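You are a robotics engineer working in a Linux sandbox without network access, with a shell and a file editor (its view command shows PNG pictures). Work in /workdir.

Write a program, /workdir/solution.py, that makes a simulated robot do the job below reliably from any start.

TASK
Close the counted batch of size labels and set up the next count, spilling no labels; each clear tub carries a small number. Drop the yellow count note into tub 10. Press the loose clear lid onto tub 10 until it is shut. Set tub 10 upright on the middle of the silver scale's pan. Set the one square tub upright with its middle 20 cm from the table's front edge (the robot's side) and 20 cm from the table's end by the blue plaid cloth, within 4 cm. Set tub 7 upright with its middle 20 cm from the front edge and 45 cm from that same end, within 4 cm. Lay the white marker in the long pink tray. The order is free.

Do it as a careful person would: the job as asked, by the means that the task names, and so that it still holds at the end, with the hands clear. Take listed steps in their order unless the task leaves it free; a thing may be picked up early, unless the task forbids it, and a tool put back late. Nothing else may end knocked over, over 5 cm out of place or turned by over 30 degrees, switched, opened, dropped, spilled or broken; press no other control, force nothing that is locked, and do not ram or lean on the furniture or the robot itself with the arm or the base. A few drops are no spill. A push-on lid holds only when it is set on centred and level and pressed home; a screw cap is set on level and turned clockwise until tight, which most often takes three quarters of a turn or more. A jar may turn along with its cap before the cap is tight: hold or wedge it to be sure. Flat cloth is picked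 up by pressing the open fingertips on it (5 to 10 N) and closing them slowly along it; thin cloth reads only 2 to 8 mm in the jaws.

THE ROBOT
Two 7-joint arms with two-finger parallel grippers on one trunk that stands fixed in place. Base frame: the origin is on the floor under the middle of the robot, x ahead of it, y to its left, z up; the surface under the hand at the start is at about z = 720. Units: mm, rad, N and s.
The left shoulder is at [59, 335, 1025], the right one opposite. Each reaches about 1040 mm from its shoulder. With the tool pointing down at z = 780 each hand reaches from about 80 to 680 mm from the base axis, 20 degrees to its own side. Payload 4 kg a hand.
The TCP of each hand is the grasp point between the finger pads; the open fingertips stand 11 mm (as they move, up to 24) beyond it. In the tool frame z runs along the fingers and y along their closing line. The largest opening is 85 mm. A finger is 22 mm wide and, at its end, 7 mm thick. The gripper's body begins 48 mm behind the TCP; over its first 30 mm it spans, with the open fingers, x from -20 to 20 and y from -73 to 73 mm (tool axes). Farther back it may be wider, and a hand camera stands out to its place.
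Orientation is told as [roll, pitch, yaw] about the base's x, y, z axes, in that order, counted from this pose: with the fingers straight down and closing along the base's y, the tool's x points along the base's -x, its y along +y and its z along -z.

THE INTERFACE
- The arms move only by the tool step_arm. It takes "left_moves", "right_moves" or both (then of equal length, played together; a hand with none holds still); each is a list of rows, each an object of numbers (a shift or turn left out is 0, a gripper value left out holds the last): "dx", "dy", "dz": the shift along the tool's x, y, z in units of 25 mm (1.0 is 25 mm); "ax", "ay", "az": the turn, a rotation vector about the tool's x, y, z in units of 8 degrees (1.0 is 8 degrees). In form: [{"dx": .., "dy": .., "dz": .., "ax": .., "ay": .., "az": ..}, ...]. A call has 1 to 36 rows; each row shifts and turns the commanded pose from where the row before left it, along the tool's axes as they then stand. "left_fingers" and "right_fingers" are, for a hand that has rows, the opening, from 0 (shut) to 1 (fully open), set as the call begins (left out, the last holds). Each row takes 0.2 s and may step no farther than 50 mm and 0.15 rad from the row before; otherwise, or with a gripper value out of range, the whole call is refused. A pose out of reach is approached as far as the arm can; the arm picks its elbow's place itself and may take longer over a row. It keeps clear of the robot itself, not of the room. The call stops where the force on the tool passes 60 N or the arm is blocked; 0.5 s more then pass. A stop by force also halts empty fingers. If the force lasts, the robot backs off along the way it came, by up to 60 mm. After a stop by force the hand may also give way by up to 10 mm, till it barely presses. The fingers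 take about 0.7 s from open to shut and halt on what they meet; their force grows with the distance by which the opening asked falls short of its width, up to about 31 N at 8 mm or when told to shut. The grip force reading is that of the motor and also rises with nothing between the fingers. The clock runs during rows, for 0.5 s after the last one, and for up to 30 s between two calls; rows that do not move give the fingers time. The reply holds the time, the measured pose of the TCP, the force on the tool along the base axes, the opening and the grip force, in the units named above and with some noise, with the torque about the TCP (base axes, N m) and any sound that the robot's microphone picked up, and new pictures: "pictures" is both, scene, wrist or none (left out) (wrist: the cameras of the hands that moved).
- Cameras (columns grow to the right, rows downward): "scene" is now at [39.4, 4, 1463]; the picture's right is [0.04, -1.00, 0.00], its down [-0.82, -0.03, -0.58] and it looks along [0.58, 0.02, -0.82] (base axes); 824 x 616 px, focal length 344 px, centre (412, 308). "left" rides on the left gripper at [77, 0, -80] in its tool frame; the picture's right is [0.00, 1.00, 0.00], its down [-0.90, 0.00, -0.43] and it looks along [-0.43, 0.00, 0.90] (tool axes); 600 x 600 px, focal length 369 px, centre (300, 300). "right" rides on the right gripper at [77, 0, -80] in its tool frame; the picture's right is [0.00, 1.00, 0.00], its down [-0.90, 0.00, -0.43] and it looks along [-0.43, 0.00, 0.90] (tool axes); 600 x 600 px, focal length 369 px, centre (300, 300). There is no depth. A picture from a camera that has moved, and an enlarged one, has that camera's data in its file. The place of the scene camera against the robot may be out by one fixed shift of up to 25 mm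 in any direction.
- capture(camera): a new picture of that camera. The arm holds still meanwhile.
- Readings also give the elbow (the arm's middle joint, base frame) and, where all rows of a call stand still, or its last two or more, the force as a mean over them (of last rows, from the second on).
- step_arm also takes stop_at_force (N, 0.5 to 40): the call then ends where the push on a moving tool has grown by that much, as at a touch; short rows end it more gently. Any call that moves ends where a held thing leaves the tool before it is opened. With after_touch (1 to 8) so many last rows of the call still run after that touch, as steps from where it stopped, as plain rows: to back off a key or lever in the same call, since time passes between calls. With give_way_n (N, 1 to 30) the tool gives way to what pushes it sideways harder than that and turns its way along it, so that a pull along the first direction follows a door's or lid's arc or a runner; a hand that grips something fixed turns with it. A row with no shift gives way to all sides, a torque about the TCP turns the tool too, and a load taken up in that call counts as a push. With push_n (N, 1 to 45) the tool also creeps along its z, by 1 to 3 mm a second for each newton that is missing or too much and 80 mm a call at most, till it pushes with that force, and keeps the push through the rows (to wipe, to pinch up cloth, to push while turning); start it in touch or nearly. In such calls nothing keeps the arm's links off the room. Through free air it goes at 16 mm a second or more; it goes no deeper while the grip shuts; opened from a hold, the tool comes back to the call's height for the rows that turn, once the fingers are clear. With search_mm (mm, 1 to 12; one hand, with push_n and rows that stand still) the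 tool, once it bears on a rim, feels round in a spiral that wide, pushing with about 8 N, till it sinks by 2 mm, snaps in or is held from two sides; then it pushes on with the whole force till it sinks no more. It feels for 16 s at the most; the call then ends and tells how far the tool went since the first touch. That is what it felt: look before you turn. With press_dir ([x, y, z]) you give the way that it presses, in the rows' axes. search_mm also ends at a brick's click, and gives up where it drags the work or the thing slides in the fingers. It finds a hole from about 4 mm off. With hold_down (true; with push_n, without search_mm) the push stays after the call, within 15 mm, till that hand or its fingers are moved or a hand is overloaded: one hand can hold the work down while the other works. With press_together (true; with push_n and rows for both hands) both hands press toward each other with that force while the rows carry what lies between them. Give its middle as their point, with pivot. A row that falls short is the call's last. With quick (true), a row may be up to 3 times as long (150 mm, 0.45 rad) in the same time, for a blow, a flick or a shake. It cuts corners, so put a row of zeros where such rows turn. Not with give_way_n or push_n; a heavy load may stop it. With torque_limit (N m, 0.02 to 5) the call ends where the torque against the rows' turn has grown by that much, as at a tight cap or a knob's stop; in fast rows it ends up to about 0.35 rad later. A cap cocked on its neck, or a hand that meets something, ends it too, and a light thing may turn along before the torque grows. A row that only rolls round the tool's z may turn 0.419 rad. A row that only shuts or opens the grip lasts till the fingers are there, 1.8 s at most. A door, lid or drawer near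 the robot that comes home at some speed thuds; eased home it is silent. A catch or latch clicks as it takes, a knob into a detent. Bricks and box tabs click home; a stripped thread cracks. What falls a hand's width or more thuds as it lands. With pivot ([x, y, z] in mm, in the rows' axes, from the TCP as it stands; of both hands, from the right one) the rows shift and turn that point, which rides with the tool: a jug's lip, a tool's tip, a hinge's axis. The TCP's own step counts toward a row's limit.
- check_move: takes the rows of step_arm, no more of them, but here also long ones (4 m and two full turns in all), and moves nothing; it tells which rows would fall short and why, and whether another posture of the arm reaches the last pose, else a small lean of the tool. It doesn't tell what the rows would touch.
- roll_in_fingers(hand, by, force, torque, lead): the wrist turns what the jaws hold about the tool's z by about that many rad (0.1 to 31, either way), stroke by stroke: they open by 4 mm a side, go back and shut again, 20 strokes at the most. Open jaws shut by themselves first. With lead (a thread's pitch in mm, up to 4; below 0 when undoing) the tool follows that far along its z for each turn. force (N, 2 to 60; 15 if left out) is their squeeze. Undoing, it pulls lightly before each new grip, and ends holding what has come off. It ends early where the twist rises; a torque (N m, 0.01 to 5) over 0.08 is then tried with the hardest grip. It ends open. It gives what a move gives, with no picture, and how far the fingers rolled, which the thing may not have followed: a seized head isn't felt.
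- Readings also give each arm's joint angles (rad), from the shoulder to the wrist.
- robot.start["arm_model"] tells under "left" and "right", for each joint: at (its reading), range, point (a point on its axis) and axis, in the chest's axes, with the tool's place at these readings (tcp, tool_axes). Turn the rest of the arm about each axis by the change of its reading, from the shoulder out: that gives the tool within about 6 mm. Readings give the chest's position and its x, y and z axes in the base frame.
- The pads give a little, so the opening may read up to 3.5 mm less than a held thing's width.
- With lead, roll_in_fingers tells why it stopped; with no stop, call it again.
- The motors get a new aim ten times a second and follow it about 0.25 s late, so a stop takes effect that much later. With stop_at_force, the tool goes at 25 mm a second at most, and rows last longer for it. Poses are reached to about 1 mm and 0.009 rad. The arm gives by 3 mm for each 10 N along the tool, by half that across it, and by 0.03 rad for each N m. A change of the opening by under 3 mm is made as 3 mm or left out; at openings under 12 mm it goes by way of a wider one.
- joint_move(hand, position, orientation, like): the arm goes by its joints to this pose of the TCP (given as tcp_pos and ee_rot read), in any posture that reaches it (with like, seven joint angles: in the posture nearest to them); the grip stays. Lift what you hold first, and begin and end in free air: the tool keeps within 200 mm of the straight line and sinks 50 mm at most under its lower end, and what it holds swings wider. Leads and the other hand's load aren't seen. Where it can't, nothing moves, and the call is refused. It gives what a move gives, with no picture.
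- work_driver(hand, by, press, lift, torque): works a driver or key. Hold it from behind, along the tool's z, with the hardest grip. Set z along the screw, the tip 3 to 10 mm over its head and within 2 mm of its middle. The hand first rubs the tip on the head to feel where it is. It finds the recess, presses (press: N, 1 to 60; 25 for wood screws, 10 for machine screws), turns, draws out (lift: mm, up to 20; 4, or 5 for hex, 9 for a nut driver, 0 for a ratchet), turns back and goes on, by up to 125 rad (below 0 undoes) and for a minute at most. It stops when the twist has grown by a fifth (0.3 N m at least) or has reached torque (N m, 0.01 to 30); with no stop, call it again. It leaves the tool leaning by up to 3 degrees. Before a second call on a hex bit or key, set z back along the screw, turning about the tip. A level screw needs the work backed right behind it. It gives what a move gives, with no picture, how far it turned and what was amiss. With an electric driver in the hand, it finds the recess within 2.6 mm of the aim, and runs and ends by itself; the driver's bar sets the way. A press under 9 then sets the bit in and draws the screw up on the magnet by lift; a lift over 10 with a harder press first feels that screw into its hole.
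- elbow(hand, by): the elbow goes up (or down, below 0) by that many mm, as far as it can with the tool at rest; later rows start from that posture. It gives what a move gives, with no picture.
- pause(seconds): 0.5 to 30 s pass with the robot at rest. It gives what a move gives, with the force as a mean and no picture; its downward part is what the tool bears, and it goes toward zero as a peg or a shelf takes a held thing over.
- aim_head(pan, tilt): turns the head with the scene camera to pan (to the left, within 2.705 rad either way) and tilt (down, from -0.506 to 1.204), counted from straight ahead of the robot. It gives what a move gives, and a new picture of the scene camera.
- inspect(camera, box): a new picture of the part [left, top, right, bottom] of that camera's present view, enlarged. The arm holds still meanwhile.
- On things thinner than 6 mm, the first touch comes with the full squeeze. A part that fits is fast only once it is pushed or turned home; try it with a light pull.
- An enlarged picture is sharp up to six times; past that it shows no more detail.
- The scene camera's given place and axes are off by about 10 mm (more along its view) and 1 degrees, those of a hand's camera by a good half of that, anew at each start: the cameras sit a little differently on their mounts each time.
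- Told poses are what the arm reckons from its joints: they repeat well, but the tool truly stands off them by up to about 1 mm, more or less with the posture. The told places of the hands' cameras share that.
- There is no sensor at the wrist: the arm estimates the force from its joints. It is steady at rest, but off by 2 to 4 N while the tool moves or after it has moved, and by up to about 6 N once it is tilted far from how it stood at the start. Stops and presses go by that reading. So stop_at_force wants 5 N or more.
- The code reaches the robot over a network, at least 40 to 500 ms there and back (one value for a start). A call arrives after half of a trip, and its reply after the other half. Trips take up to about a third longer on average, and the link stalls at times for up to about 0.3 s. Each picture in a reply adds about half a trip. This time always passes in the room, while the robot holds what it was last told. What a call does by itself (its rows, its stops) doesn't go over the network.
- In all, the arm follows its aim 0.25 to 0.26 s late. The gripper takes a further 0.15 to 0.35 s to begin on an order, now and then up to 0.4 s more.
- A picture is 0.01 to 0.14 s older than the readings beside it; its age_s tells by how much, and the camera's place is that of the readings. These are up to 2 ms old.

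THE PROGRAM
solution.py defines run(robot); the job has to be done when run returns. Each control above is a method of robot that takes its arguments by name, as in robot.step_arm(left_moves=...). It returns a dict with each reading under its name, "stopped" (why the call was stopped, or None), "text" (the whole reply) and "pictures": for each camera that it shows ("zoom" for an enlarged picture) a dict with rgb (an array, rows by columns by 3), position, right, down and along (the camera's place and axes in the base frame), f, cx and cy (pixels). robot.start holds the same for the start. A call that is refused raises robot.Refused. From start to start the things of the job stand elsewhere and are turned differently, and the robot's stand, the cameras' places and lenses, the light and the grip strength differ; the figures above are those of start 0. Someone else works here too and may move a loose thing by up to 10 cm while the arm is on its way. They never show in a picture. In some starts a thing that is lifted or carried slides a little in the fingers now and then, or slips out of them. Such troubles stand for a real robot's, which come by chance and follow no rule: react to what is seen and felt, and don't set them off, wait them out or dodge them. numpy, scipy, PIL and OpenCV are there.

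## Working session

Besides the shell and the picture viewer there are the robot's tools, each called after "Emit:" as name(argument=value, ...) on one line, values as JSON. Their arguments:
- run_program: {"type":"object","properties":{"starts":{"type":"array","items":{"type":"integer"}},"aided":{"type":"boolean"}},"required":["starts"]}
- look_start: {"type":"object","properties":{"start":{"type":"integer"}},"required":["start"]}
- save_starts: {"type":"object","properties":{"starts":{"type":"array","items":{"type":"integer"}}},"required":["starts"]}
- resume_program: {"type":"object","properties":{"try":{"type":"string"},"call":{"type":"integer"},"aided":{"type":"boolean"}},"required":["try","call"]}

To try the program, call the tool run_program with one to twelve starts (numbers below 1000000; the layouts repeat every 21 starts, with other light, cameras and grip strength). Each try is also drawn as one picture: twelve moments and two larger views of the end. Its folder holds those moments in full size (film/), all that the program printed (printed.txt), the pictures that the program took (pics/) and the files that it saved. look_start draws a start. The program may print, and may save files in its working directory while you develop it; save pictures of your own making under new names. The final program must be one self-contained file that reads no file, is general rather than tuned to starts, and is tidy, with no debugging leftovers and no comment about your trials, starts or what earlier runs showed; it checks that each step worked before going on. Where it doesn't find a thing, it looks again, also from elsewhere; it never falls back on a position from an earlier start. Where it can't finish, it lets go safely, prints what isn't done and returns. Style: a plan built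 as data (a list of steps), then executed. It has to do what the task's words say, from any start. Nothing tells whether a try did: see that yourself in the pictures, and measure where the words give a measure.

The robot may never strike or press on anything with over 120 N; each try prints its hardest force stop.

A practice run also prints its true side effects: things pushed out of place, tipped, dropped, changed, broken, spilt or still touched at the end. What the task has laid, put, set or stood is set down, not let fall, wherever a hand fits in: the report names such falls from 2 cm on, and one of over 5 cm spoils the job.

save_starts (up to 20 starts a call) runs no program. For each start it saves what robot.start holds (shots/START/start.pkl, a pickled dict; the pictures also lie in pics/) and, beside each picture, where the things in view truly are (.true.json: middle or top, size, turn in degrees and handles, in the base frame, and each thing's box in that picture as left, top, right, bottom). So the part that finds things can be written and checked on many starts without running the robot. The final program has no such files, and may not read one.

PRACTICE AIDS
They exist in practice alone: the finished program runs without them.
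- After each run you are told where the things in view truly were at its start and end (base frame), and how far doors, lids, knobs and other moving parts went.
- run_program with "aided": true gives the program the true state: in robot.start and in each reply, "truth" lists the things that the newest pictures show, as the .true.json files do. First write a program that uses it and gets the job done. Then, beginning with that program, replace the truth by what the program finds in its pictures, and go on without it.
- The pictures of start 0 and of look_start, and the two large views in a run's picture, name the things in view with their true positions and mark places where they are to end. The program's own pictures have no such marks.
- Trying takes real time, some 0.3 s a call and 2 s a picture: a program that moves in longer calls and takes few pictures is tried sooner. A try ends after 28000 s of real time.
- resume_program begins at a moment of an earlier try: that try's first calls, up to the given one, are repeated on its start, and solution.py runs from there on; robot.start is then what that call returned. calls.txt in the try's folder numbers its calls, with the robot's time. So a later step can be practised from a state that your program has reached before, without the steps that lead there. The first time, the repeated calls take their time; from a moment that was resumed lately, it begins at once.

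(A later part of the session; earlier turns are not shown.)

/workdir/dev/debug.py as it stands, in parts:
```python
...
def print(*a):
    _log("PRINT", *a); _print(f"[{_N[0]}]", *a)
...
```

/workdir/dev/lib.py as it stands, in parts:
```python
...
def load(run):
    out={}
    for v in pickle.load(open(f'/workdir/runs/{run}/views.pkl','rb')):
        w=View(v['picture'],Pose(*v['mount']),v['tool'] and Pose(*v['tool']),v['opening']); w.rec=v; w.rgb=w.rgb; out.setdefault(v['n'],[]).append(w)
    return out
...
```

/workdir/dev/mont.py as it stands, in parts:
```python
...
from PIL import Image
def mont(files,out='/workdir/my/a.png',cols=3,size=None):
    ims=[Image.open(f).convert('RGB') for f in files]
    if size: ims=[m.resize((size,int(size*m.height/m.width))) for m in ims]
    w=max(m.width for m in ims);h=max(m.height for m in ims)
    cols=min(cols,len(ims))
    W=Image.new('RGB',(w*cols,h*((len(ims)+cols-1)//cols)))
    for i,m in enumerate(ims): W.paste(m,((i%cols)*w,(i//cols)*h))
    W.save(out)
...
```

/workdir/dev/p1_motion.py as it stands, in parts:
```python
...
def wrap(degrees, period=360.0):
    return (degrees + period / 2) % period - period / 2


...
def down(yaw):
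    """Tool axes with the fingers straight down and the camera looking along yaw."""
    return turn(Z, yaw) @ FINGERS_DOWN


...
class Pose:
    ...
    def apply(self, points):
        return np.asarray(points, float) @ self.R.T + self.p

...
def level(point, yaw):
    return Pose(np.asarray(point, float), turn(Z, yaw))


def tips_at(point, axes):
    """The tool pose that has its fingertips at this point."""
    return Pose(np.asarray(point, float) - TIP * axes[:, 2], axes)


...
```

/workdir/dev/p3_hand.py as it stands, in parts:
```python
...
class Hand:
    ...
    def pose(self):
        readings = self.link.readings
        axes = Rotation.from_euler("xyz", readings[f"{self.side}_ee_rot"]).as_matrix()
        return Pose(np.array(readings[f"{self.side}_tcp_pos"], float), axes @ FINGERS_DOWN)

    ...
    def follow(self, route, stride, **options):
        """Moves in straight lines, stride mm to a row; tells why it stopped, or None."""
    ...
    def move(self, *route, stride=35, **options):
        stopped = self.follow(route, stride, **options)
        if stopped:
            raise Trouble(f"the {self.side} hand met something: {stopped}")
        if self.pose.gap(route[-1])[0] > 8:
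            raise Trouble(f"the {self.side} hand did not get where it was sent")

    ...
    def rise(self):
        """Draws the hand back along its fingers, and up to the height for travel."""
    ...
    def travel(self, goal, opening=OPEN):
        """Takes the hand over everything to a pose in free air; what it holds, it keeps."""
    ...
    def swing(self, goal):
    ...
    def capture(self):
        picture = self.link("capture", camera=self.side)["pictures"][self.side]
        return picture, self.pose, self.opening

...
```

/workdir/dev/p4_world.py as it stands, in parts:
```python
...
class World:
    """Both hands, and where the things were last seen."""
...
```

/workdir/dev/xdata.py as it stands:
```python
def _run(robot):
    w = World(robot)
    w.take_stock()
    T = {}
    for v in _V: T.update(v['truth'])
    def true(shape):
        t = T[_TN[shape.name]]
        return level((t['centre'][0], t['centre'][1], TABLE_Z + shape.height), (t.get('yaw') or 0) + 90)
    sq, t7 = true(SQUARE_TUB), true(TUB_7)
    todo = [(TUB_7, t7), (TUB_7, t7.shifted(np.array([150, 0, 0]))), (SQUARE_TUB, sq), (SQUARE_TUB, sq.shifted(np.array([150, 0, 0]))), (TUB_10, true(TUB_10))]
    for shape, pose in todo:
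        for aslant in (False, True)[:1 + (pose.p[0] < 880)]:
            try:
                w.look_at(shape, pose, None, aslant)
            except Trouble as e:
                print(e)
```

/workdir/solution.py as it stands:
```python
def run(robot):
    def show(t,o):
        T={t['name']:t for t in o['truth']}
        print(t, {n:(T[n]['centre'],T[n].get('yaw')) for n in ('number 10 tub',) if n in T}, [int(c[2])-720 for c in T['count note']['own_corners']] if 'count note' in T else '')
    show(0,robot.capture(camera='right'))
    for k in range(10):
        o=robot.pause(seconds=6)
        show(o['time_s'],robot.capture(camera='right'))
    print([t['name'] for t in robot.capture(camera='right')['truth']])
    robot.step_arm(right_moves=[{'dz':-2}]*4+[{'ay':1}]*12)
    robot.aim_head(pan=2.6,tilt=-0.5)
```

Emit:
resume_program(try="061_start8409", call=141, aided=true)

```text
start 8409: the program ran to its end; ended at 374 s after 24 calls; force stops 0; side effects: tub stock/cap is still touched; picture: runs/065_start8409/film.png
truly, at the start (base frame, mm): count note middle [540.0, 210.0, 721.0], its own corners [[511.0, 223.0, 722.0], [526.0, 182.0, 722.0], [569.0, 197.0, 720.0], [554.0, 238.0, 720.0]], 100% lying open; number 10 tub middle [507.0, -11.0, 749.0], turned 4.0 degrees; kitchen scale pan top [488.0, -350.0, 738.0], turned -90.0 degrees; marker pen middle [734.0, -42.0, 727.0], turned -37.0 degrees; pen tray top [625.0, -285.0, 724.0], turned -90.0 degrees; number 7 tub middle [828.0, -134.0, 742.0], turned -101.0 degrees; square number 8 tub middle [750.0, 156.0, 756.0], turned -90.0 degrees; tub lid middle [500.0, -170.0, 723.0], turned -90.0 degrees; kitchen scale middle [470.0, -350.0, 729.0], turned -90.0 degrees; kitchen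 scale tare button middle [384.0, -405.0, 739.0], slid to -0.0 (shut 0.0, open 2.0); xxxl size label middle [692.0, 132.0, 728.0], its own corners [[698.0, 144.0, 730.0], [686.0, 143.0, 725.0], [685.0, 120.0, 726.0], [698.0, 120.0, 733.0]], 100% lying open; xxxl size label middle [700.0, 164.0, 729.0], its own corners [[709.0, 174.0, 730.0], [695.0, 177.0, 729.0], [691.0, 153.0, 728.0], [704.0, 151.0, 730.0]], 100% lying open; xxxl size label middle [697.0, 193.0, 727.0], its own corners [[703.0, 206.0, 725.0], [689.0, 204.0, 725.0], [692.0, 180.0, 727.0], [706.0, 182.0, 728.0]], 100% lying open; xxxl size label middle [698.0, 124.0, 729.0], its own corners [[694.0, 137.0, 727.0], [707.0, 135.0, 731.0], [703.0, 111.0, 731.0], [690.0, 113.0, 728.0]], 100% lying open; xxxl size label middle [705.0, 186.0, 730.0], its own corners [[709.0, 172.0, 731.0], [718.0, 182.0, 733.0], [702.0, 199.0, 728.0], [692.0, 189.0, 728.0]], 100% lying open; xxl size label middle [701.0, 148.0, 727.0], its own corners [[703.0, 134.0, 726.0], [690.0, 140.0, 725.0], [699.0, 162.0, 728.0], [712.0, 156.0, 728.0]], 100% lying open
truly, at the end (base frame, mm): count note middle [511.0, -17.0, 742.0], its own corners [[488.0, 3.0, 751.0], [490.0, -40.0, 748.0], [534.0, -37.0, 734.0], [532.0, 7.0, 737.0]], 100% lying open; number 10 tub middle [505.0, -13.0, 749.0], turned 4.0 degrees; marker pen middle [627.0, -287.0, 731.0], turned 0.0 degrees; number 7 tub middle [828.0, -134.0, 742.0], turned -101.0 degrees; square number 8 tub middle [750.0, 156.0, 756.0], turned -90.0 degrees; tub lid middle [481.0, 30.0, 1048.0], turned -176.0 degrees; count slip middle [626.0, -103.0, 724.0], its own corners [[615.0, -95.0, 725.0], [620.0, -116.0, 725.0], [638.0, -112.0, 725.0], [633.0, -90.0, 725.0]],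 100% lying open; xxxl size label middle [692.0, 132.0, 728.0], its own corners [[698.0, 144.0, 730.0], [686.0, 143.0, 725.0], [685.0, 120.0, 726.0], [698.0, 120.0, 733.0]], 100% lying open; xxxl size label middle [698.0, 124.0, 729.0], its own corners [[694.0, 137.0, 727.0], [707.0, 135.0, 731.0], [703.0, 111.0, 731.0], [690.0, 113.0, 728.0]], 100% lying open; xxxl size label middle [706.0, 115.0, 727.0], its own corners [[715.0, 125.0, 728.0], [702.0, 128.0, 726.0], [697.0, 105.0, 726.0], [710.0, 102.0, 727.0]], 100% lying open; marker cap middle [626.0, -230.0, 732.0], turned 0.0 degrees; xxxl size label middle [719.0, 107.0, 730.0], its own corners [[730.0, 116.0, 730.0], [732.0, 103.0, 730.0], [709.0, 98.0, 729.0], [706.0, 112.0, 731.0]], 100% lying open; xxl size label middle [701.0, 148.0, 727.0], its own corners [[703.0, 134.0, 726.0], [690.0, 140.0, 725.0], [699.0, 162.0, 728.0], [712.0, 156.0, 728.0]], 100% lying open; xxxl size label middle [700.0, 164.0, 729.0], its own corners [[709.0, 174.0, 730.0], [695.0, 177.0, 729.0], [691.0, 153.0, 728.0], [704.0, 151.0, 730.0]], 100% lying open; xxxl size label middle [721.0, 125.0, 730.0], its own corners [[730.0, 136.0, 729.0], [735.0, 123.0, 729.0], [713.0, 114.0, 732.0], [708.0, 128.0, 731.0]], 100% lying open; xxxl size label middle [707.0, 158.0, 731.0], its own corners [[699.0, 147.0, 732.0], [693.0, 159.0, 732.0], [715.0, 169.0, 730.0], [721.0, 156.0, 730.0]], 100% lying open
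truly, parts that move: kitchen scale tare button slides from 0 (shut) to 2 (open) mm: -0 at the start, -0 to -0 on the way, -0 at the end
0 {'number 10 tub': ([505.0, -13.0, 749.0], 4.0)} [31, 28, 14, 17]
302.6 {'number 10 tub': ([505.0, -13.0, 749.0], 4.0)} [31, 28, 14, 17]
309.7 {'number 10 tub': ([505.0, -13.0, 749.0], 4.0)} [31, 28, 14, 17]
316.7 {'number 10 tub': ([505.0, -13.0, 749.0], 4.0)} [31, 28, 14, 17]
323.8 {'number 10 tub': ([505.0, -13.0, 749.0], 4.0)} [31, 28, 14, 17]
330.8 {'number 10 tub': ([505.0, -13.0, 749.0], 4.0)} [31, 28, 14, 17]
337.9 {'number 10 tub': ([505.0, -13.0, 749.0], 4.0)} [31, 28, 14, 17]
344.9 {'number 10 tub': ([505.0, -13.0, 749.0], 4.0)} [31, 28, 14, 17]
351.9 {'number 10 tub': ([505.0, -13.0, 749.0], 4.0)} [31, 28, 14, 17]
359.0 {'number 10 tub': ([505.0, -13.0, 749.0], 4.0)} [31, 28, 14, 17]
366.0 {'number 10 tub': ([505.0, -13.0, 749.0], 4.0)} [31, 28, 14, 17]
['count note', 'number 10 tub', 'kitchen scale pan', 'marker pen', 'pen tray', 'number 7 tub', 'square number 8 tub', 'tub lid', 'count slip', 'tape tag', 'xxxl size label', 'xxxl size label', 'xxxl size label', 'xxxl size label', 'marker cap', 'xxl size label']
```

```bash
cd /workdir && cat > /tmp/head.py <<'E'
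def show(t,o):
    T={t['name']:t for t in o['truth']}
    print(t, [(T[n]['centre'],T[n].get('yaw')) for n in ('number 10 tub','tub lid') if n in T], [int(c[2])-720 for c in T['count note']['own_corners']] if 'count note' in T else '')
def st(robot,tag,rows,**k):
    o=robot.step_arm(right_moves=rows,**k)
    print(tag,o['time_s'],o['right_tcp_pos'],o['right_grip_width'],o['right_force'],o['stopped'],[l for l in o['text'].splitlines() if 'heard' in l])
    show('   ',robot.capture(camera='right'))
    return o
def away(robot):
    robot.step_arm(right_moves=[{'dz':-2}]*4+[{'ay':1}]*12)
    robot.aim_head(pan=2.6,tilt=-0.5)
E
cat /tmp/head.py > solution.py; cat >> solution.py <<'E'
def run(robot):
    print(robot.start['right_ee_rot'])
    st(robot,'touch',[{}]*2,push_n=4)
    st(robot,'open',[{}]*4,push_n=4,right_fingers=1.0)
    for f in (15,30):
        o=st(robot,f,[{}]*5,push_n=f)
    st(robot,'up',[{'dz':-0.4}]*4)
    for k in range(6):
        o=robot.pause(seconds=2)
        show(o['time_s'],robot.capture(camera='right'))
    away(robot)
E
```

```text
(no output)
```

Emit:
resume_program(try="061_start8409", call=145, aided=true)

```text
start 8409: the program ran to its end; ended at 336 s after 24 calls; force stops 0; side effects: none; picture: runs/066_start8409/film.png
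truly, at the start (base frame, mm): count note middle [540.0, 210.0, 721.0], its own corners [[511.0, 223.0, 722.0], [526.0, 182.0, 722.0], [569.0, 197.0, 720.0], [554.0, 238.0, 720.0]], 100% lying open; number 10 tub middle [507.0, -11.0, 749.0], turned 4.0 degrees; kitchen scale pan top [488.0, -350.0, 738.0], turned -90.0 degrees; marker pen middle [734.0, -42.0, 727.0], turned -37.0 degrees; pen tray top [625.0, -285.0, 724.0], turned -90.0 degrees; number 7 tub middle [828.0, -134.0, 742.0], turned -101.0 degrees; square number 8 tub middle [750.0, 156.0, 756.0], turned -90.0 degrees; tub lid middle [500.0, -170.0, 723.0], turned -90.0 degrees; kitchen scale middle [470.0, -350.0, 729.0], turned -90.0 degrees; kitchen scale tare button middle [384.0, -405.0, 739.0], slid to -0.0 (shut 0.0, open 2.0); xxxl size label middle [692.0, 132.0, 728.0], its own corners [[698.0, 144.0, 730.0], [686.0, 143.0, 725.0], [685.0, 120.0, 726.0], [698.0, 120.0, 733.0]], 100% lying open; xxxl size label middle [700.0, 164.0, 729.0], its own corners [[709.0, 174.0, 730.0], [695.0, 177.0, 729.0], [691.0, 153.0, 728.0], [704.0, 151.0, 730.0]], 100% lying open; xxxl size label middle [697.0, 193.0, 727.0], its own corners [[703.0, 206.0, 725.0], [689.0, 204.0, 725.0], [692.0, 180.0, 727.0], [706.0, 182.0, 728.0]], 100% lying open; xxxl size label middle [698.0, 124.0, 729.0], its own corners [[694.0, 137.0, 727.0], [707.0, 135.0, 731.0], [703.0, 111.0, 731.0], [690.0, 113.0, 728.0]], 100% lying open; xxxl size label middle [705.0, 186.0, 730.0], its own corners [[709.0, 172.0, 731.0], [718.0, 182.0, 733.0], [702.0, 199.0, 728.0], [692.0, 189.0, 728.0]], 100% lying open; xxl size label middle [701.0, 148.0, 727.0], its own corners [[703.0, 134.0, 726.0], [690.0, 140.0, 725.0], [699.0, 162.0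, 728.0], [712.0, 156.0, 728.0]], 100% lying open
truly, at the end (base frame, mm): square number 8 tub middle [750.0, 156.0, 756.0], turned -90.0 degrees; xxxl size label middle [726.0, 197.0, 730.0], its own corners [[740.0, 196.0, 730.0], [732.0, 184.0, 729.0], [712.0, 198.0, 731.0], [721.0, 209.0, 732.0]], 100% lying open; xxxl size label middle [735.0, 186.0, 731.0], its own corners [[721.0, 187.0, 731.0], [729.0, 199.0, 732.0], [749.0, 185.0, 731.0], [741.0, 174.0, 730.0]], 100% lying open; xxxl size label middle [731.0, 211.0, 729.0], its own corners [[719.0, 217.0, 729.0], [720.0, 203.0, 730.0], [743.0, 204.0, 729.0], [743.0, 218.0, 727.0]], 100% lying open; xxxl size label middle [755.0, 183.0, 730.0], its own corners [[768.0, 177.0, 730.0], [766.0, 190.0, 733.0], [743.0, 188.0, 730.0], [744.0, 175.0, 726.0]], 100% lying open
truly, parts that move: kitchen scale tare button slides from 0 (shut) to 2 (open) mm: -0 at the start, -0 to -0 on the way, -0 at the end
[-0.005, 0.002, -1.513]
touch 302.0 [457.3, -15.0, 799.8] 23.9 [-1.8, -2.5, 3.8] None []
    [([506.0, -12.0, 749.0], 3.0), ([506.0, -12.0, 778.0], -177.0)] [29, 25, 12, 15]
open 304.8 [457.4, -15.6, 788.7] 85.1 [-0.7, -1.7, 0.8] None []
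    [([532.0, -19.0, 749.0], -3.0), ([531.0, -19.0, 778.0], 176.0)] [27, 26, 13, 14]
15 306.9 [461.7, -15.0, 782.4] 86.6 [1.6, -1.9, 12.2] None []
    [([531.0, -19.0, 749.0], -3.0), ([531.0, -19.0, 778.0], 176.0)] [26, 25, 13, 14]
30 308.9 [467.9, -13.8, 778.3] 85.1 [4.1, -5.6, 27.3] None ['heard: snap']
    [([530.0, -19.0, 749.0], -3.0), ([530.0, -19.0, 776.0], 176.0)] [25, 25, 14, 14]
up 310.7 [457.1, -15.8, 799.9] 85.1 [0.2, -1.3, -0.2] None []
    [([631.0, -16.0, 749.0], -51.0), ([631.0, -16.0, 777.0], 129.0)] [24, 25, 15, 14]
313.8 [([659.0, -38.0, 749.0], -85.0), ([659.0, -38.0, 777.0], 95.0)] [24, 25, 14, 14]
316.8 [([659.0, -38.0, 749.0], -85.0), ([659.0, -38.0, 777.0], 95.0)] [24, 25, 14, 14]
319.8 [([659.0, -38.0, 749.0], -85.0), ([659.0, -38.0, 777.0], 95.0)] [24, 25, 14, 14]
322.9 [([659.0, -38.0, 749.0], -85.0), ([659.0, -38.0, 777.0], 95.0)] [24, 25, 14, 14]
325.9 [([659.0, -38.0, 749.0], -85.0), ([659.0, -38.0, 777.0], 95.0)] [24, 25, 14, 14]
329.0 [([659.0, -38.0, 749.0], -85.0), ([659.0, -38.0, 777.0], 95.0)] [24, 25, 14, 14]
```

```bash
cd /workdir && for f in xlib.py xd.sh xf.sh xfast.py xp.sh; do echo "--- $f"; cat dev/$f | cut -c1-260; done; wc dev/xdata.py; ls runs | tr '\n' ' '
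```

```text
--- xlib.py
def truth_of(w,name):
    return next((t for t in w.link.readings['truth'] if t['name']==name),None)
def tubpose(w):
    t=truth_of(w,'number 10 tub'); return level((*t['centre'][:2],776.5),t['yaw']-90)
def state(w,tag,cam='left',quiet=False):
    o=w.link('capture',camera=cam); t=truth_of(w,'number 10 tub'); n=truth_of(w,'count note')
    if not t: print(tag,'no tub'); return
    tub=level((*t['centre'][:2],720),t['yaw']-90)
    c=tub.inverse().apply(n['own_corners']) if n else None
    s=f"{tag} t{w.link.readings['time_s']:.0f} tub {t['centre'][0]:.0f},{t['centre'][1]:.0f},{t['yaw']:.0f} "+('-' if c is None else ' '.join('%d,%d,%d'%tuple(np.round(p)) for p in c))
    print(s); return c
--- xd.sh
#!/bin/sh
cd /workdir; s=$1; shift; (cat dev/xdrop.py; echo "def run(robot): trial(robot,$*)") > /tmp/x.py; dev/xp.sh /tmp/x.py $s
--- xf.sh
#!/bin/sh
cd /workdir; cat dev/p[0-9]_*.py dev/xfast.py "$@" > solution.py
--- xfast.py
# aided shortcuts: the note into the hand by truth
np.set_printoptions(precision=1, suppress=True, linewidth=200)
_O=[]
def out(*a): _O.append(' '.join(str(x) for x in a))
def truth_of(w,name):
    return next((t for t in w.link.readings['truth'] if t['name']==name),None)
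def tubpose(w):
    t=truth_of(w,'number 10 tub'); return t and level((*t['centre'][:2],776.5),t['yaw']-90)
def notepose(w):
    n=truth_of(w,'count note'); c=np.array(n['own_corners']); return level((*c.mean(0)[:2],721),bearing(c[1]-c[0]))
def fast_world(robot):
    w=World(robot); s=truth_of(w,'count note')['centre']
    w.table=level((s[0]-210,s[1]+240,720),0); w.side=1
    w.where[TUB_10]=tubpose(w); w.where[NOTE]=notepose(w)
    q=truth_of(w,'square number 8 tub'); w.where[SQUARE_TUB]=level((*q['centre'][:2],791),0)
    def locate(shape,hand=None):
        if shape is NOTE:
            h=w.use(hand); h.rise()
            w.link('capture',camera='left')
            if not truth_of(w,'count note'): w.link('capture',camera='scene')
            if truth_of(w,'count note'): w.where[NOTE]=notepose(w)
        return w.where[shape]
    w.locate=locate; w.confirm=lambda shape,hand: w.where[shape]
    globals()['fit']=lambda shape,views,pose,*a: pose
    w.hands[1].swing(w.hands[1].rest)
    return w
def see(w):
    w.link('capture',camera='left'); t=tubpose(w)
    if t is None: w.link('capture',camera='scene'); t=tubpose(w)
    n=truth_of(w,'count note')
    return t,(None if n is None or t is None else t.inverse().apply(n['own_corners'])+[0,0,56.5])
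def fmt(c): return '-' if c is None else ' '.join('%d,%d,%d'%tuple(np.round(p)) for p in c)
def hide(w):
    h=w.hands[0]; h.rise(); h.swing(Pose(np.array([200,700,1040.]),down(90))); w.link('aim_head',pan=2.6,tilt=-0.5)
def finish():
    open('x.txt','w').write('\n'.join(_O)+'\n')
def run(robot):
    import traceback
    try:
        w=fast_world(robot); h=w.hands[0]; take_note(w,h)
        h.move(way_to_drop(h,w.where[TUB_10])[1],stride=25)
        t,_=see(w); trial(w,h,t); hide(w)
    except Exception: out(traceback.format_exc()); print('EXC')
    finally: finish()
def drop_way(h,tub,lean,tips):
    ways=[]
    for end,flip in product((tub,tub@HALF_TURN),(90,-90)):
        drop=end@tips_at(tips,turn(Y,lean)@down(flip))
        ways.append(([h.pose,end@tips_at(76*Z,down(flip)),drop.shifted(55*Z),drop],end,flip))
    ways.sort(key=lambda way: way[0][0].gap(way[0][1])[1])
    return max(ways,key=lambda way: min(h.arm.margin(way[0]),0.25))
def leash(w,h,end,flip,t0,total=50):
    mid=end@tips_at((0,0,-18),down(flip)); now=lambda: w.link.readings['time_s']-t0
    h.follow([mid],10); prev=end; ev=[]; k=0
    while now()<total:
        t,c=see(w)
        if t is None: ev.append('%.0f:GONE'%now()); break
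        d=norm(t.p-prev.p); prev=t
        if d>1.5: ev.append('%.0f:%.0f'%(now(),d))
        if d>1.5 or k%8==0: out('  t%.0f'%now(),(end.inverse()@t).p[:2],fmt(None if c is None else c*([1,1,1] if abs(wrap(t.yaw-end.yaw))<90 else [-1,-1,1])))
        off=t.p-end.p
        if norm(off)>25:
            h.follow([mid.shifted(-off*0.7),mid],10); ev.append('push'); prev=see(w)[0] or prev; ev.append('(%.0f)'%norm(prev.p-end.p))
        w.link('pause',seconds=1.0 if now()<15 else 3.0); k+=1
    out('EVENTS',' '.join(ev))
DEPTH=14
def note_pinch(world, hand, table, point):
    out = world.side * table.R[:, 1]
    for skew in (0, 8, 16):
        axes = turn(Z, skew * world.side) @ turn(np.cross(Z, out), 62) @ down(table.yaw + 180)
        pinch = tips_at(at_height(point + (23-DEPTH) * out, TABLE_Z + 2), axes)
        route = [pinch.backed(40).shifted(70 * Z), pinch.backed(40), pinch]
        if hand.reaches(route):
            return route
    return None
def held(w,h):
    w.link('capture',camera='left'); n=truth_of(w,'count note')
    c=h.pose.inverse().apply(n['own_corners'])-TIP*Z if n else None
    out('held',fmt(c)); return c
--- xp.sh
#!/bin/sh
# xp.sh exp.py start: parts + arm model literal + experiment (for resume)
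cd /workdir; python3 - $2 > /tmp/model.py <<'PY'
import pickle,sys
s=pickle.load(open(f'shots/{sys.argv[1]}/start.pkl','rb'))
import numpy as np
def L(x): return {k:L(v) for k,v in x.items()} if isinstance(x,dict) else np.asarray(x).tolist()
print("_MODEL =",L({k:s[k] for k in ('arm_model','chest position','chest axes')}))
print('''
np.set_printoptions(precision=1, suppress=True, linewidth=200)
def mkworld(robot):
    robot.start.update(_MODEL); w=World(robot); w.link('pause',seconds=0.5); return w
def show(w,side,tag,names=('number 10 tub','count note')):
    o=w.link('capture',camera=side); print(tag,[(t['name'][:9],t['centre'],t.get('yaw')) for t in o['truth'] if t['name'] in names])
''')
PY
cat dev/p[0-9]_*.py /tmp/model.py $1 > solution.py
 16  75 684 dev/xdata.py
003_start1 004_start10 005_start10 006_start10 007_start10 008_start10 009_start10 010_start10 011_start8 012_start0 012_start11 012_start17 012_start3 012_start4 012_start8 013_start8 014_start8 015_start0 015_start8 016_start8 017_start8 018_start8 019_start8 020_start8 021_start0 021_start17 021_start4 022_start4 023_start4 024_start4 025_start4 026_start4 027_start4 028_start4 029_start4 030_start0 031_start4 032_start4 033_start1 033_start17 033_start2 033_start4 033_start5 033_start6 034_start12 034_start13 034_start14 034_start15 034_start16 034_start18 034_start19 034_start20 034_start21 034_start29 034_start7 034_start9 035_start1051 035_start1055 035_start1057 035_start1058 035_start1059 036_start1059 037_start2016 037_start2018 037_start2019 037_start2020 037_start2022 037_start2026 038_start2019 039_start2022 040_start2022 041_start0 041_start3 041_start5 041_start6 042_start0 042_start3 042_start5 042_start6 043_start2022 044_start2019 045_start2019 046_start2019 047_start1051 048_start1051 049_start1051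 050_start3024 050_start3027 050_start3030 050_start3033 050_start3036 050_start3039 051_start2018 052_start2018 053_start2018 054_start2018 055_start2018 056_start2018 057_start2018 058_start2018 059_start4201 059_start4207 059_start4210 059_start4211 059_start4212 059_start4219 060_start6302 060_start6304 060_start6305 060_start6308 060_start6313 060_start6314 061_start8400 061_start8403 061_start8406 061_start8409 061_start8415 061_start8416 062_start8409 063_start8409 064_start8409 065_start8409 066_start8409 
```

```bash
cd /workdir && ls runs/061_start8416/pics | grep png | tr '\n' ' '; ls runs/061_start8403/pics | grep png | tr '\n' ' '
```

```text
000_left.png 000_right.png 000_scene.png 005_left.png 009_left.png 013_left.png 017_left.png 020_left.png 023_left.png 027_right.png 031_right.png 035_right.png 039_right.png 042_right.png 045_right.png 048_right.png 051_right.png 058_right.png 078_right.png 081_right.png 087_left.png 089_left.png 090_zoom.png 094_left.png 100_left.png 112_left.png 127_left.png 134_left.png 136_left.png 138_left.png 141_left.png 143_left.png 148_left.png 153_right.png 156_right.png 161_right.png 172_right.png 181_right.png 185_right.png 197_right.png 200_right.png 203_right.png 219_right.png 222_right.png 225_left.png 228_left.png 243_left.png 248_right.png 250_right.png 251_zoom.png 255_right.png 271_right.png 273_right.png 275_right.png 280_right.png 282_right.png 285_left.png 288_left.png 000_left.png 000_right.png 000_scene.png 005_left.png 009_left.png 013_left.png 016_left.png 020_left.png 023_left.png 027_right.png 031_right.png 035_right.png 038_right.png 042_right.png 045_right.png 048_right.png 051_right.png 060_left.png 082_right.png 084_right.png 089_left.png 091_left.png 092_zoom.png 096_left.png 102_left.png 113_left.png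 128_left.png 135_left.png 138_left.png 140_left.png 142_left.png 145_left.png 147_left.png 149_left.png 152_left.png 154_left.png 156_left.png 158_left.png 161_left.png 163_left.png 165_left.png 167_left.png 170_left.png 172_left.png 174_left.png 176_left.png 179_left.png 181_left.png 183_left.png 185_left.png 187_left.png 190_left.png 195_left.png 198_left.png 201_left.png 206_left.png 216_left.png 229_left.png 232_left.png 245_right.png 249_left.png 254_right.png 272_right.png 274_right.png 277_left.png 280_left.png 295_left.png 298_left.png 301_left.png 302_zoom.png 306_left.png 322_left.png 325_right.png 327_right.png 331_right.png 333_right.png 336_left.png 339_left.png 
```

```bash
cd /workdir && cat > dev/pm.py <<'E'
# pm.py run size cols names... : montage of a run's own pictures -> my/a.png
import cv2,numpy as np,sys,glob
run,size,cols=sys.argv[1],int(sys.argv[2]),int(sys.argv[3]); ims=[]
for n in sys.argv[4:]:
    r=run
    if ':' in n: r,n=n.split(':')
    im=cv2.resize(cv2.imread(glob.glob(f'/workdir/runs/{r}/pics/{n}_*.png')[0]),(size,size),interpolation=cv2.INTER_AREA); cv2.putText(im,n,(5,size-10),0,0.8,(0,255,255),2); ims.append(im)
while len(ims)%cols: ims.append(ims[0]*0)
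cv2.imwrite('/workdir/my/a.png',np.vstack([np.hstack(ims[i:i+cols]) for i in range(0,len(ims),cols)]))
E
python3 dev/pm.py 061_start8403 400 4 135 138 140 145 152 163 174 187 061_start8416:134 061_start8416:143 061_start8416:156 061_start8416:200
```

```text
(no output)
```

View /workdir/my/a.png

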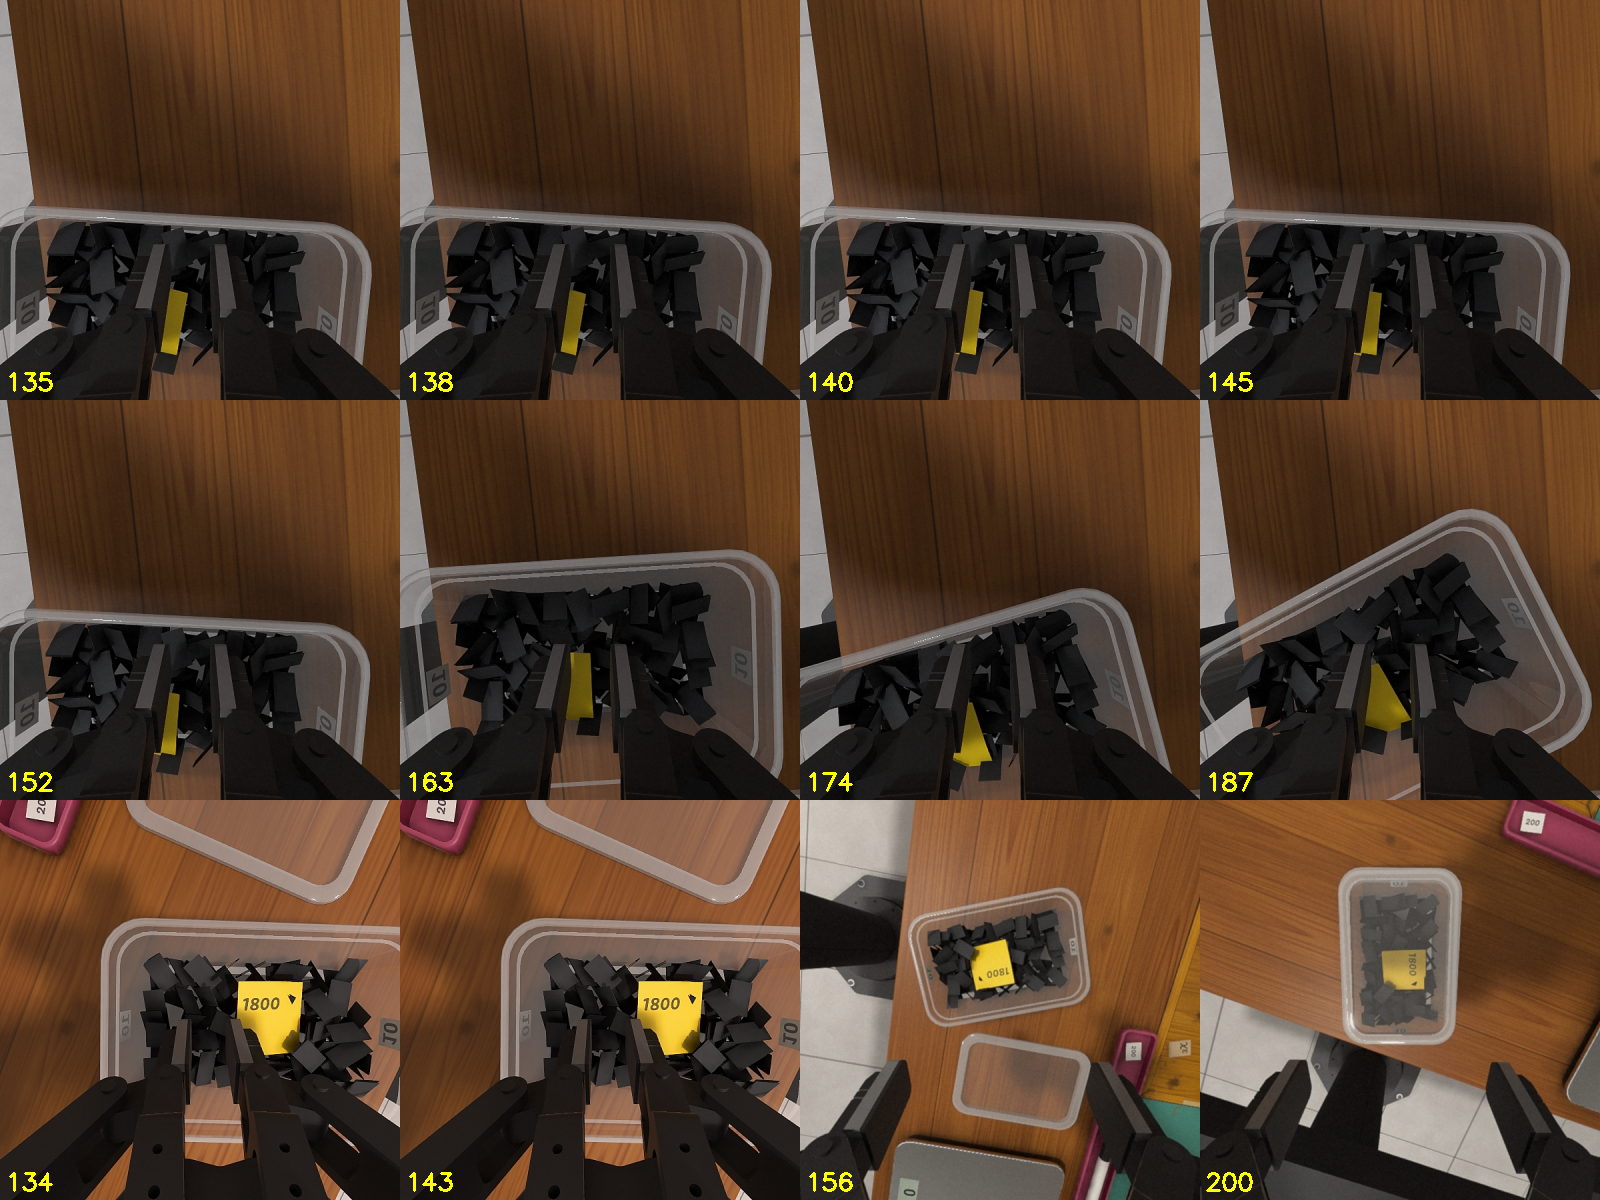

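```bash
cd /workdir && python3 - <<'E'
import json,glob,collections
c=collections.Counter(); ex={}
for f in glob.glob('shots/*/pics/*.true.json')+glob.glob('shots/*/*.true.json'):
    d=json.load(open(f)); d=d if isinstance(d,list) else d.get('things',d)
    for t in d: c[t['name']]+=1; ex[t['name']]=t
print(c)
for n in ('number 10 tub','count note','number 7 tub'): print(ex[n])
E
cat dev/xdata.py; ls runs/04[1-6]*/x.txt; head -c 2500 runs/042_start0/x.txt
```

```text
Counter({'xxxl size label': 558, 'count note': 120, 'number 10 tub': 120, 'kitchen scale pan': 120, 'marker pen': 120, 'pen tray': 120, 'number 7 tub': 120, 'square number 8 tub': 120, 'tub lid': 99, 'kitchen scale': 90, 'long pink tray': 72, 'kitchen scale tare button': 72, 'count slip': 51, 'xxl size label': 39, 'tape tag': 24, 'filled mailing bag': 21, 'work table': 15, 'eraser': 9, 'stray blank label': 9})
{'name': 'number 10 tub', 'centre': [505.0, -27.0, 749.0], 'size': [107.0, 159.0, 58.0], 'yaw': 98.0, 'tilt': 0, 'foot_top_z': [720.0, 778.0], 'box': [0, 121, 108, 315]}
{'name': 'count note', 'centre': [540.0, 210.0, 721.0], 'corners': [[569.0, 197.0, 720.0], [554.0, 238.0, 720.0], [511.0, 223.0, 722.0], [526.0, 182.0, 722.0]], 'top_z': 722.0, 'own_corners': [[511.0, 223.0, 722.0], [526.0, 182.0, 722.0], [569.0, 197.0, 720.0], [554.0, 238.0, 720.0]], 'lies_open': 1.0, 'box': [262, 222, 317, 275]}
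{'name': 'number 7 tub', 'centre': [828.0, -134.0, 742.0], 'size': [105.0, 158.0, 44.0], 'yaw': -101.0, 'tilt': 0, 'foot_top_z': [720.0, 764.0], 'box': [0, 412, 66, 486]}
def _run(robot):
    w = World(robot)
    w.take_stock()
    T = {}
    for v in _V: T.update(v['truth'])
    def true(shape):
        t = T[_TN[shape.name]]
        return level((t['centre'][0], t['centre'][1], TABLE_Z + shape.height), (t.get('yaw') or 0) + 90)
    sq, t7 = true(SQUARE_TUB), true(TUB_7)
    todo = [(TUB_7, t7), (TUB_7, t7.shifted(np.array([150, 0, 0]))), (SQUARE_TUB, sq), (SQUARE_TUB, sq.shifted(np.array([150, 0, 0]))), (TUB_10, true(TUB_10))]
    for shape, pose in todo:
        for aslant in (False, True)[:1 + (pose.p[0] < 880)]:
            try:
                w.look_at(shape, pose, None, aslant)
            except Trouble as e:
                print(e)
runs/041_start0/x.txt
runs/041_start3/x.txt
runs/041_start5/x.txt
runs/041_start6/x.txt
runs/042_start0/x.txt
runs/042_start3/x.txt
runs/042_start5/x.txt
runs/042_start6/x.txt
runs/043_start2022/x.txt
runs/044_start2019/x.txt
held -22,1,-4 -20,2,40 26,1,38 24,1,-6
  low [0. 0.] 3,-23,52 -25,-20,18 -24,26,21 4,23,54
  open [-9.  1.] 9,-14,16 -32,-26,6 -46,17,13 -5,29,24
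  t6 [-9.  1.] 8,-18,15 -34,-27,6 -45,17,14 -3,26,23
EVENTS 6:9
```

```bash
cd /workdir && for r in 041_start0 041_start3 041_start5 041_start6 042_start3 042_start5 042_start6 043_start2022 044_start2019; do echo "== $r"; head -c 900 runs/$r/x.txt; done; diff <(sed -n '/^def trial/,$p' runs/041_start0/solution.py) /dev/null | head -30;  diff <(sed -n '/^def trial/,$p' runs/042_start0/solution.py) /dev/null | head -30; cat runs/041_start0/calls.txt | wc -l
```

```text
== 041_start0
Traceback (most recent call last):
  File "solution.py", line 1519, in run
    w=fast_world(robot); h=w.hands[0]; take_note(w,h)
  File "solution.py", line 1491, in fast_world
    w=World(robot); s=truth_of(w,'kitchen scale')['centre']
                      ~~~~~~~~~~~~~~~~~~~~~~~~~~~^^^^^^^^^^
TypeError: 'NoneType' object is not subscriptable

== 041_start3
  t6 [-5.4  3.5] 12,-22,19 -33,-20,19 -31,25,19 13,25,19
  t27 [-5.4  3.5] 12,-22,19 -33,-20,19 -31,25,19 13,25,19
EVENTS 6:6
== 041_start5
  t6 [-14.9  -8.3] 27,-20,25 -14,-33,14 -29,10,24 12,22,34
  t24 [-14.9  -8.3] 27,-21,24 -15,-33,15 -28,9,24 13,21,34
EVENTS 6:17
== 041_start6
Traceback (most recent call last):
  File "solution.py", line 1519, in run
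    w=fast_world(robot); h=w.hands[0]; take_note(w,h)
  File "solution.py", line 1491, in fast_world
    w=World(robot); s=truth_of(w,'kitchen scale')['centre']
                      ~~~~~~~~~~~~~~~~~~~~~~~~~~~^^^^^^^^^^
TypeError: 'NoneType' object is not subscriptable

== 042_start3
held -22,0,-5 -20,2,39 25,0,37 24,0,-7
  low [0. 0.] 2,-23,51 -26,-21,18 -26,25,20 4,24,53
  open [0. 0.] 3,-26,32 -36,-32,13 -41,14,7 -1,20,26
  t6 [0. 0.] -2,-26,26 -40,-32,5 -47,13,4 -8,19,25
  t28 [0. 0.] -4,-28,25 -43,-33,5 -48,13,4 -9,18,24
EVENTS 
== 042_start5
held -22,1,-5 -20,1,39 26,-1,37 24,0,-7
  low [0. 0.] 4,-23,52 -25,-20,19 -24,26,21 7,23,52
  open [-7.9 -3.1] 9,-21,29 -32,-29,16 -42,16,21 -1,23,34
  t6 [-8.9 -4.2] 13,-15,21 -29,-26,19 -42,18,20 1,29,21
  t24 [-8.9 -4.2] 13,-15,21 -29,-26,19 -42,18,20 1,29,21
EVENTS 6:10
== 042_start6
held -22,1,-4 -21,1,40 25,0,38 24,0,-6
  low [0. 0.] 2,-23,53 -27,-20,20 -25,26,22 3,24,56
  open [-8.8 -2.8] 10,-22,24 -34,-17,19 -29,28,19 14,23,24
  t7 [-8.8 -2.8] 10,-22,24 -34,-18,17 -30,27,19 13,24,26
EVENTS 7:9
== 043_start2022
  t4 [-3.8  2.5] 8,26,23 -33,13,12 -20,-31,17 21,-18,29
  t20 [-3.8  2.5] 8,26,23 -33,13,12 -20,-31,17 21,-18,29
EVENTS 4:5
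== 044_start2019
  t4 [-4.   0.5] 15,-26,25 -27,-31,13 -34,15,12 9,20,24
  t9 [-52.2   0.1] -11,-39,18 -52,-26,11 -39,18,15 2,4,22
  t30 [-20.5   5. ] -8,-40,17 -51,-28,12 -38,16,16 3,4,21
EVENTS 4:4 9:48 push (54) push (21)
1,5d0
< def trial(w,h,tub):
<     way,end,flip=drop_way(h,tub,39,(8,0,-8.5))
<     h.move(*way[1:3],stride=25); h.move(way[3],stride=10,stop_at_force=8)
<     h.taken_at=None; t0=w.link.readings['time_s']; h.grip(18)
<     leash(w,h,end,flip,t0)
1,10d0
< def trial(w,h,tub):
<     c=held(w,h); beyond=c[:,2].max() if c is not None else 46-DEPTH
<     zt=EDGE+beyond*math.cos(math.radians(LEAN))-56.5
<     way,end,flip=drop_way(h,tub,LEAN,(XT,0,zt))
<     h.move(*way[1:3],stride=25); h.move(way[3],stride=10,stop_at_force=8)
<     def s(tag):
<         t,c=see(w); out(' ',tag,(end.inverse()@t).p[:2],fmt(None if c is None else c*([1,1,1] if abs(wrap(t.yaw-end.yaw))<90 else [-1,-1,1])))
<     s('low')
<     h.taken_at=None; t0=w.link.readings['time_s']; h.step([{}],OPEN_TO); s('open')
<     leash(w,h,end,flip,t0,30)
0cat: runs/041_start0/calls.txt: No such file or directory
```

```bash
cd /workdir && cat > dev/y0.py <<'E'
np.set_printoptions(precision=1, suppress=True, linewidth=200)
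def truth_of(w,name):
    return next((t for t in w.link.readings['truth'] if t['name']==name),None)
def tubpose(w):
    t=truth_of(w,'number 10 tub'); return t and level((*t['centre'][:2],720),t['yaw']-90)
def hide(w):
    h=w.hands[0]; h.rise(); h.swing(Pose(np.array([200,700,1040.]),down(90))); w.link('aim_head',pan=2.6,tilt=-0.5)
def run(robot):
    w=World(robot); tub=tubpose(w); h=w.hands[0]; w.hands[1].swing(w.hands[1].rest)
    yaw=tub.yaw+wrap(180-tub.yaw,180)+180*0
    h.travel(tips_at(tub.p+120*Z,down(tub.yaw+90+wrap(90-tub.yaw-90,180))),0)
    R=h.pose.R
    for y in (0,-22,22):
        row=[]
        for x in (-52,-35,-17,0,17,35,52):
            h.move(tips_at(tub.apply((x,y,45)),R),stride=15)
            h.follow([tips_at(tub.apply((x,y,0)),R)],2.5,stop_at_force=5)
            row.append(round(h.pose.p[2]-TIP-720,1))
            h.move(tips_at(tub.apply((x,y,45)),R),stride=15)
        w.link('capture',camera='left'); t=tubpose(w)
        print(y,row,t and (t.p-tub.p))
    hide(w)
E
cat dev/p[0-9]_*.py dev/y0.py > solution.py
```

```text
(no output)
```

Emit:
run_program(starts=[0], aided=true)

```text
start 0: the program ran to its end; ended at 191 s after 73 calls; force stops 0; side effects: none; picture: runs/067_start0/film.png
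truly, at the start (base frame, mm): count note middle [490.0, 260.0, 721.0], its own corners [[461.0, 273.0, 722.0], [476.0, 232.0, 722.0], [519.0, 247.0, 720.0], [504.0, 288.0, 720.0]], 100% lying open; number 10 tub middle [490.0, 40.0, 749.0], turned -90.0 degrees; kitchen scale pan top [438.0, -300.0, 738.0], turned -90.0 degrees; marker pen middle [684.0, 8.0, 727.0], turned -37.0 degrees; pen tray top [575.0, -299.0, 724.0], turned 92.0 degrees; number 7 tub middle [778.0, -84.0, 742.0], turned -101.0 degrees; square number 8 tub middle [700.0, 206.0, 756.0], turned -90.0 degrees; xxxl size label middle [642.0, 182.0, 728.0], its own corners [[648.0, 194.0, 730.0], [636.0, 193.0, 725.0], [635.0, 170.0, 726.0], [648.0, 170.0, 733.0]], 100% lying open; xxxl size label middle [648.0, 174.0, 729.0], its own corners [[644.0, 187.0, 727.0], [657.0, 185.0, 731.0], [653.0, 161.0, 731.0], [640.0, 163.0, 728.0]], 100% lying open; xxxl size label middle [649.0, 176.0, 728.0], its own corners [[659.0, 167.0, 730.0], [662.0, 181.0, 730.0], [640.0, 185.0, 725.0], [637.0, 172.0, 725.0]], 100% lying open; xxxl size label middle [650.0, 214.0, 729.0], its own corners [[659.0, 224.0, 730.0], [645.0, 227.0, 729.0], [641.0, 203.0, 728.0], [654.0, 201.0, 730.0]], 100% lying open; xxl size label middle [651.0, 198.0, 727.0], its own corners [[653.0, 184.0, 726.0], [640.0, 190.0, 725.0], [649.0, 212.0, 728.0], [662.0, 206.0, 728.0]], 100% lying open; xxxl size label middle [657.0, 208.0, 731.0], its own corners [[649.0, 197.0, 732.0], [643.0, 209.0, 732.0], [665.0, 219.0, 730.0], [671.0, 206.0, 730.0]], 100% lying open; xxxl size label middle [661.0, 207.0, 732.0], its own corners [[648.0, 205.0, 733.0], [657.0, 194.0, 734.0], [675.0, 210.0, 730.0], [665.0, 221.0, 731.0]], 100% lying open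; xxxl size label middle [656.0, 165.0, 727.0], its own corners [[665.0, 175.0, 728.0], [652.0, 178.0, 726.0], [647.0, 155.0, 726.0], [660.0, 152.0, 727.0]], 100% lying open; xxxl size label middle [659.0, 199.0, 729.0], its own corners [[661.0, 185.0, 729.0], [649.0, 190.0, 729.0], [657.0, 213.0, 729.0], [670.0, 207.0, 729.0]], 100% lying open
truly, at the end (base frame, mm): number 10 tub middle [489.0, 40.0, 749.0], turned -90.0 degrees; kitchen scale tare button middle [334.0, -355.0, 739.0], slid to -0.0 (shut 0.0, open 2.0); count slip middle [580.0, -481.0, 724.0], its own corners [[592.0, -489.0, 725.0], [586.0, -468.0, 725.0], [569.0, -473.0, 725.0], [575.0, -494.0, 725.0]], 100% lying open; kitchen scale middle [420.0, -300.0, 729.0], turned -90.0 degrees; filled mailing bag middle [670.0, -413.0, 765.0]; long pink tray middle [575.0, -299.0, 725.0], turned 92.0 degrees
truly, parts that move: kitchen scale tare button slides from 0 (shut) to 2 (open) mm: -0 at the start, -0 to -0 on the way, -0 at the end
0 [np.float64(15.4), np.float64(3.7), np.float64(3.6), np.float64(3.5), np.float64(3.5), np.float64(3.8), np.float64(15.7)] [0. 0. 0.]
-22 [np.float64(15.5), np.float64(3.6), np.float64(4.0), np.float64(3.5), np.float64(3.6), np.float64(3.6), np.float64(15.2)] [-1.  0.  0.]
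22 [np.float64(14.9), np.float64(3.5), np.float64(3.4), np.float64(3.6), np.float64(3.6), np.float64(3.6), np.float64(15.2)] [-1.  0.  0.]
```

```bash
cd /workdir && ls runs/067_start0/pics | grep png; python3 dev/pm.py 067_start0 600 3 $(ls runs/067_start0/pics | grep 'left.png' | grep -v ^000 | cut -c1-3)
```

```text
000_left.png
000_right.png
000_scene.png
035_left.png
064_left.png
092_left.png
096_scene.png
```

View /workdir/my/a.png

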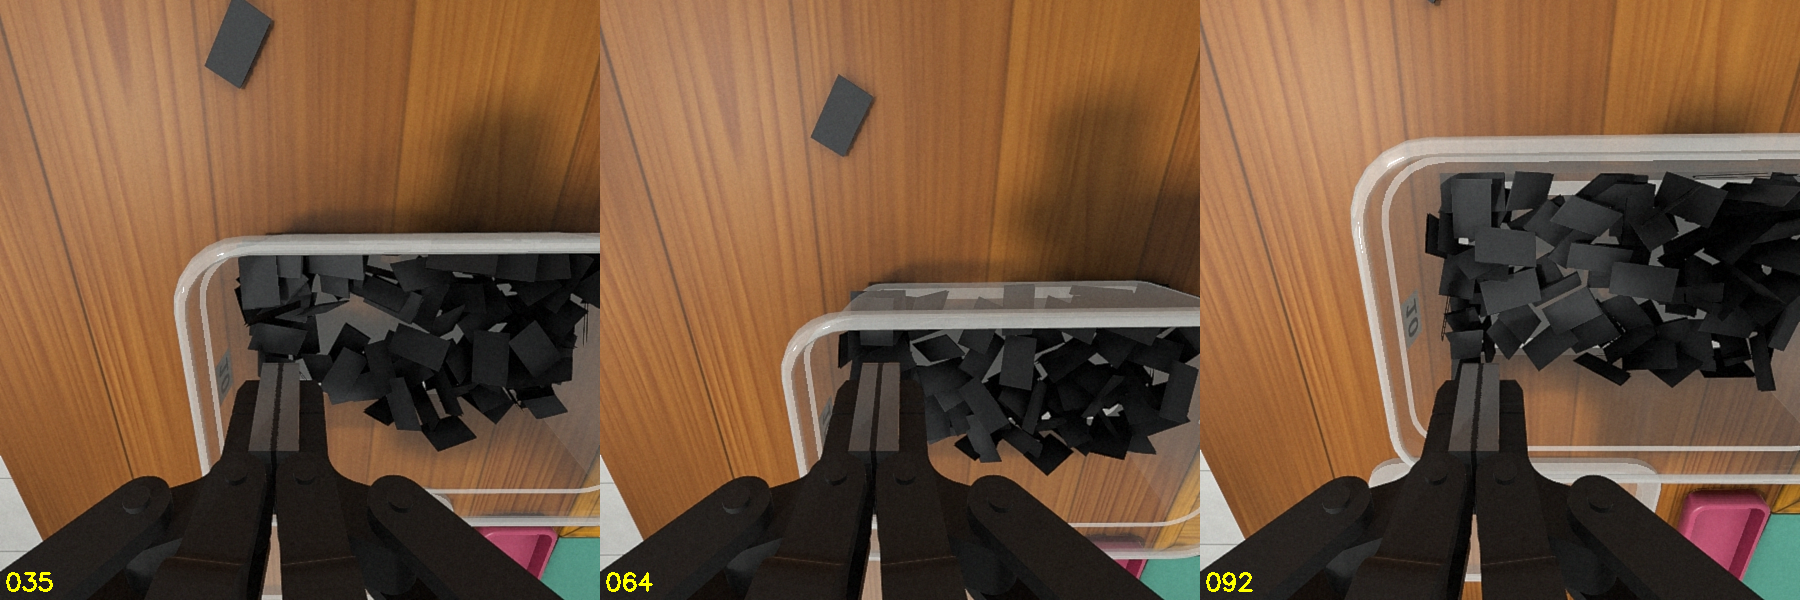

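```bash
cd /workdir && python3 -c "
import cv2,numpy as np
a=cv2.imread('runs/067_start0/pics/000_left.png'); 
import glob
f=sorted(glob.glob('runs/067_start0/film/*.png')); b=cv2.imread(f[-2]); b=cv2.resize(b[130:330,170:420],(750,600),interpolation=cv2.INTER_CUBIC)
cv2.imwrite('my/a.png',np.hstack([a,b]))"
```

```text
(no output)
```

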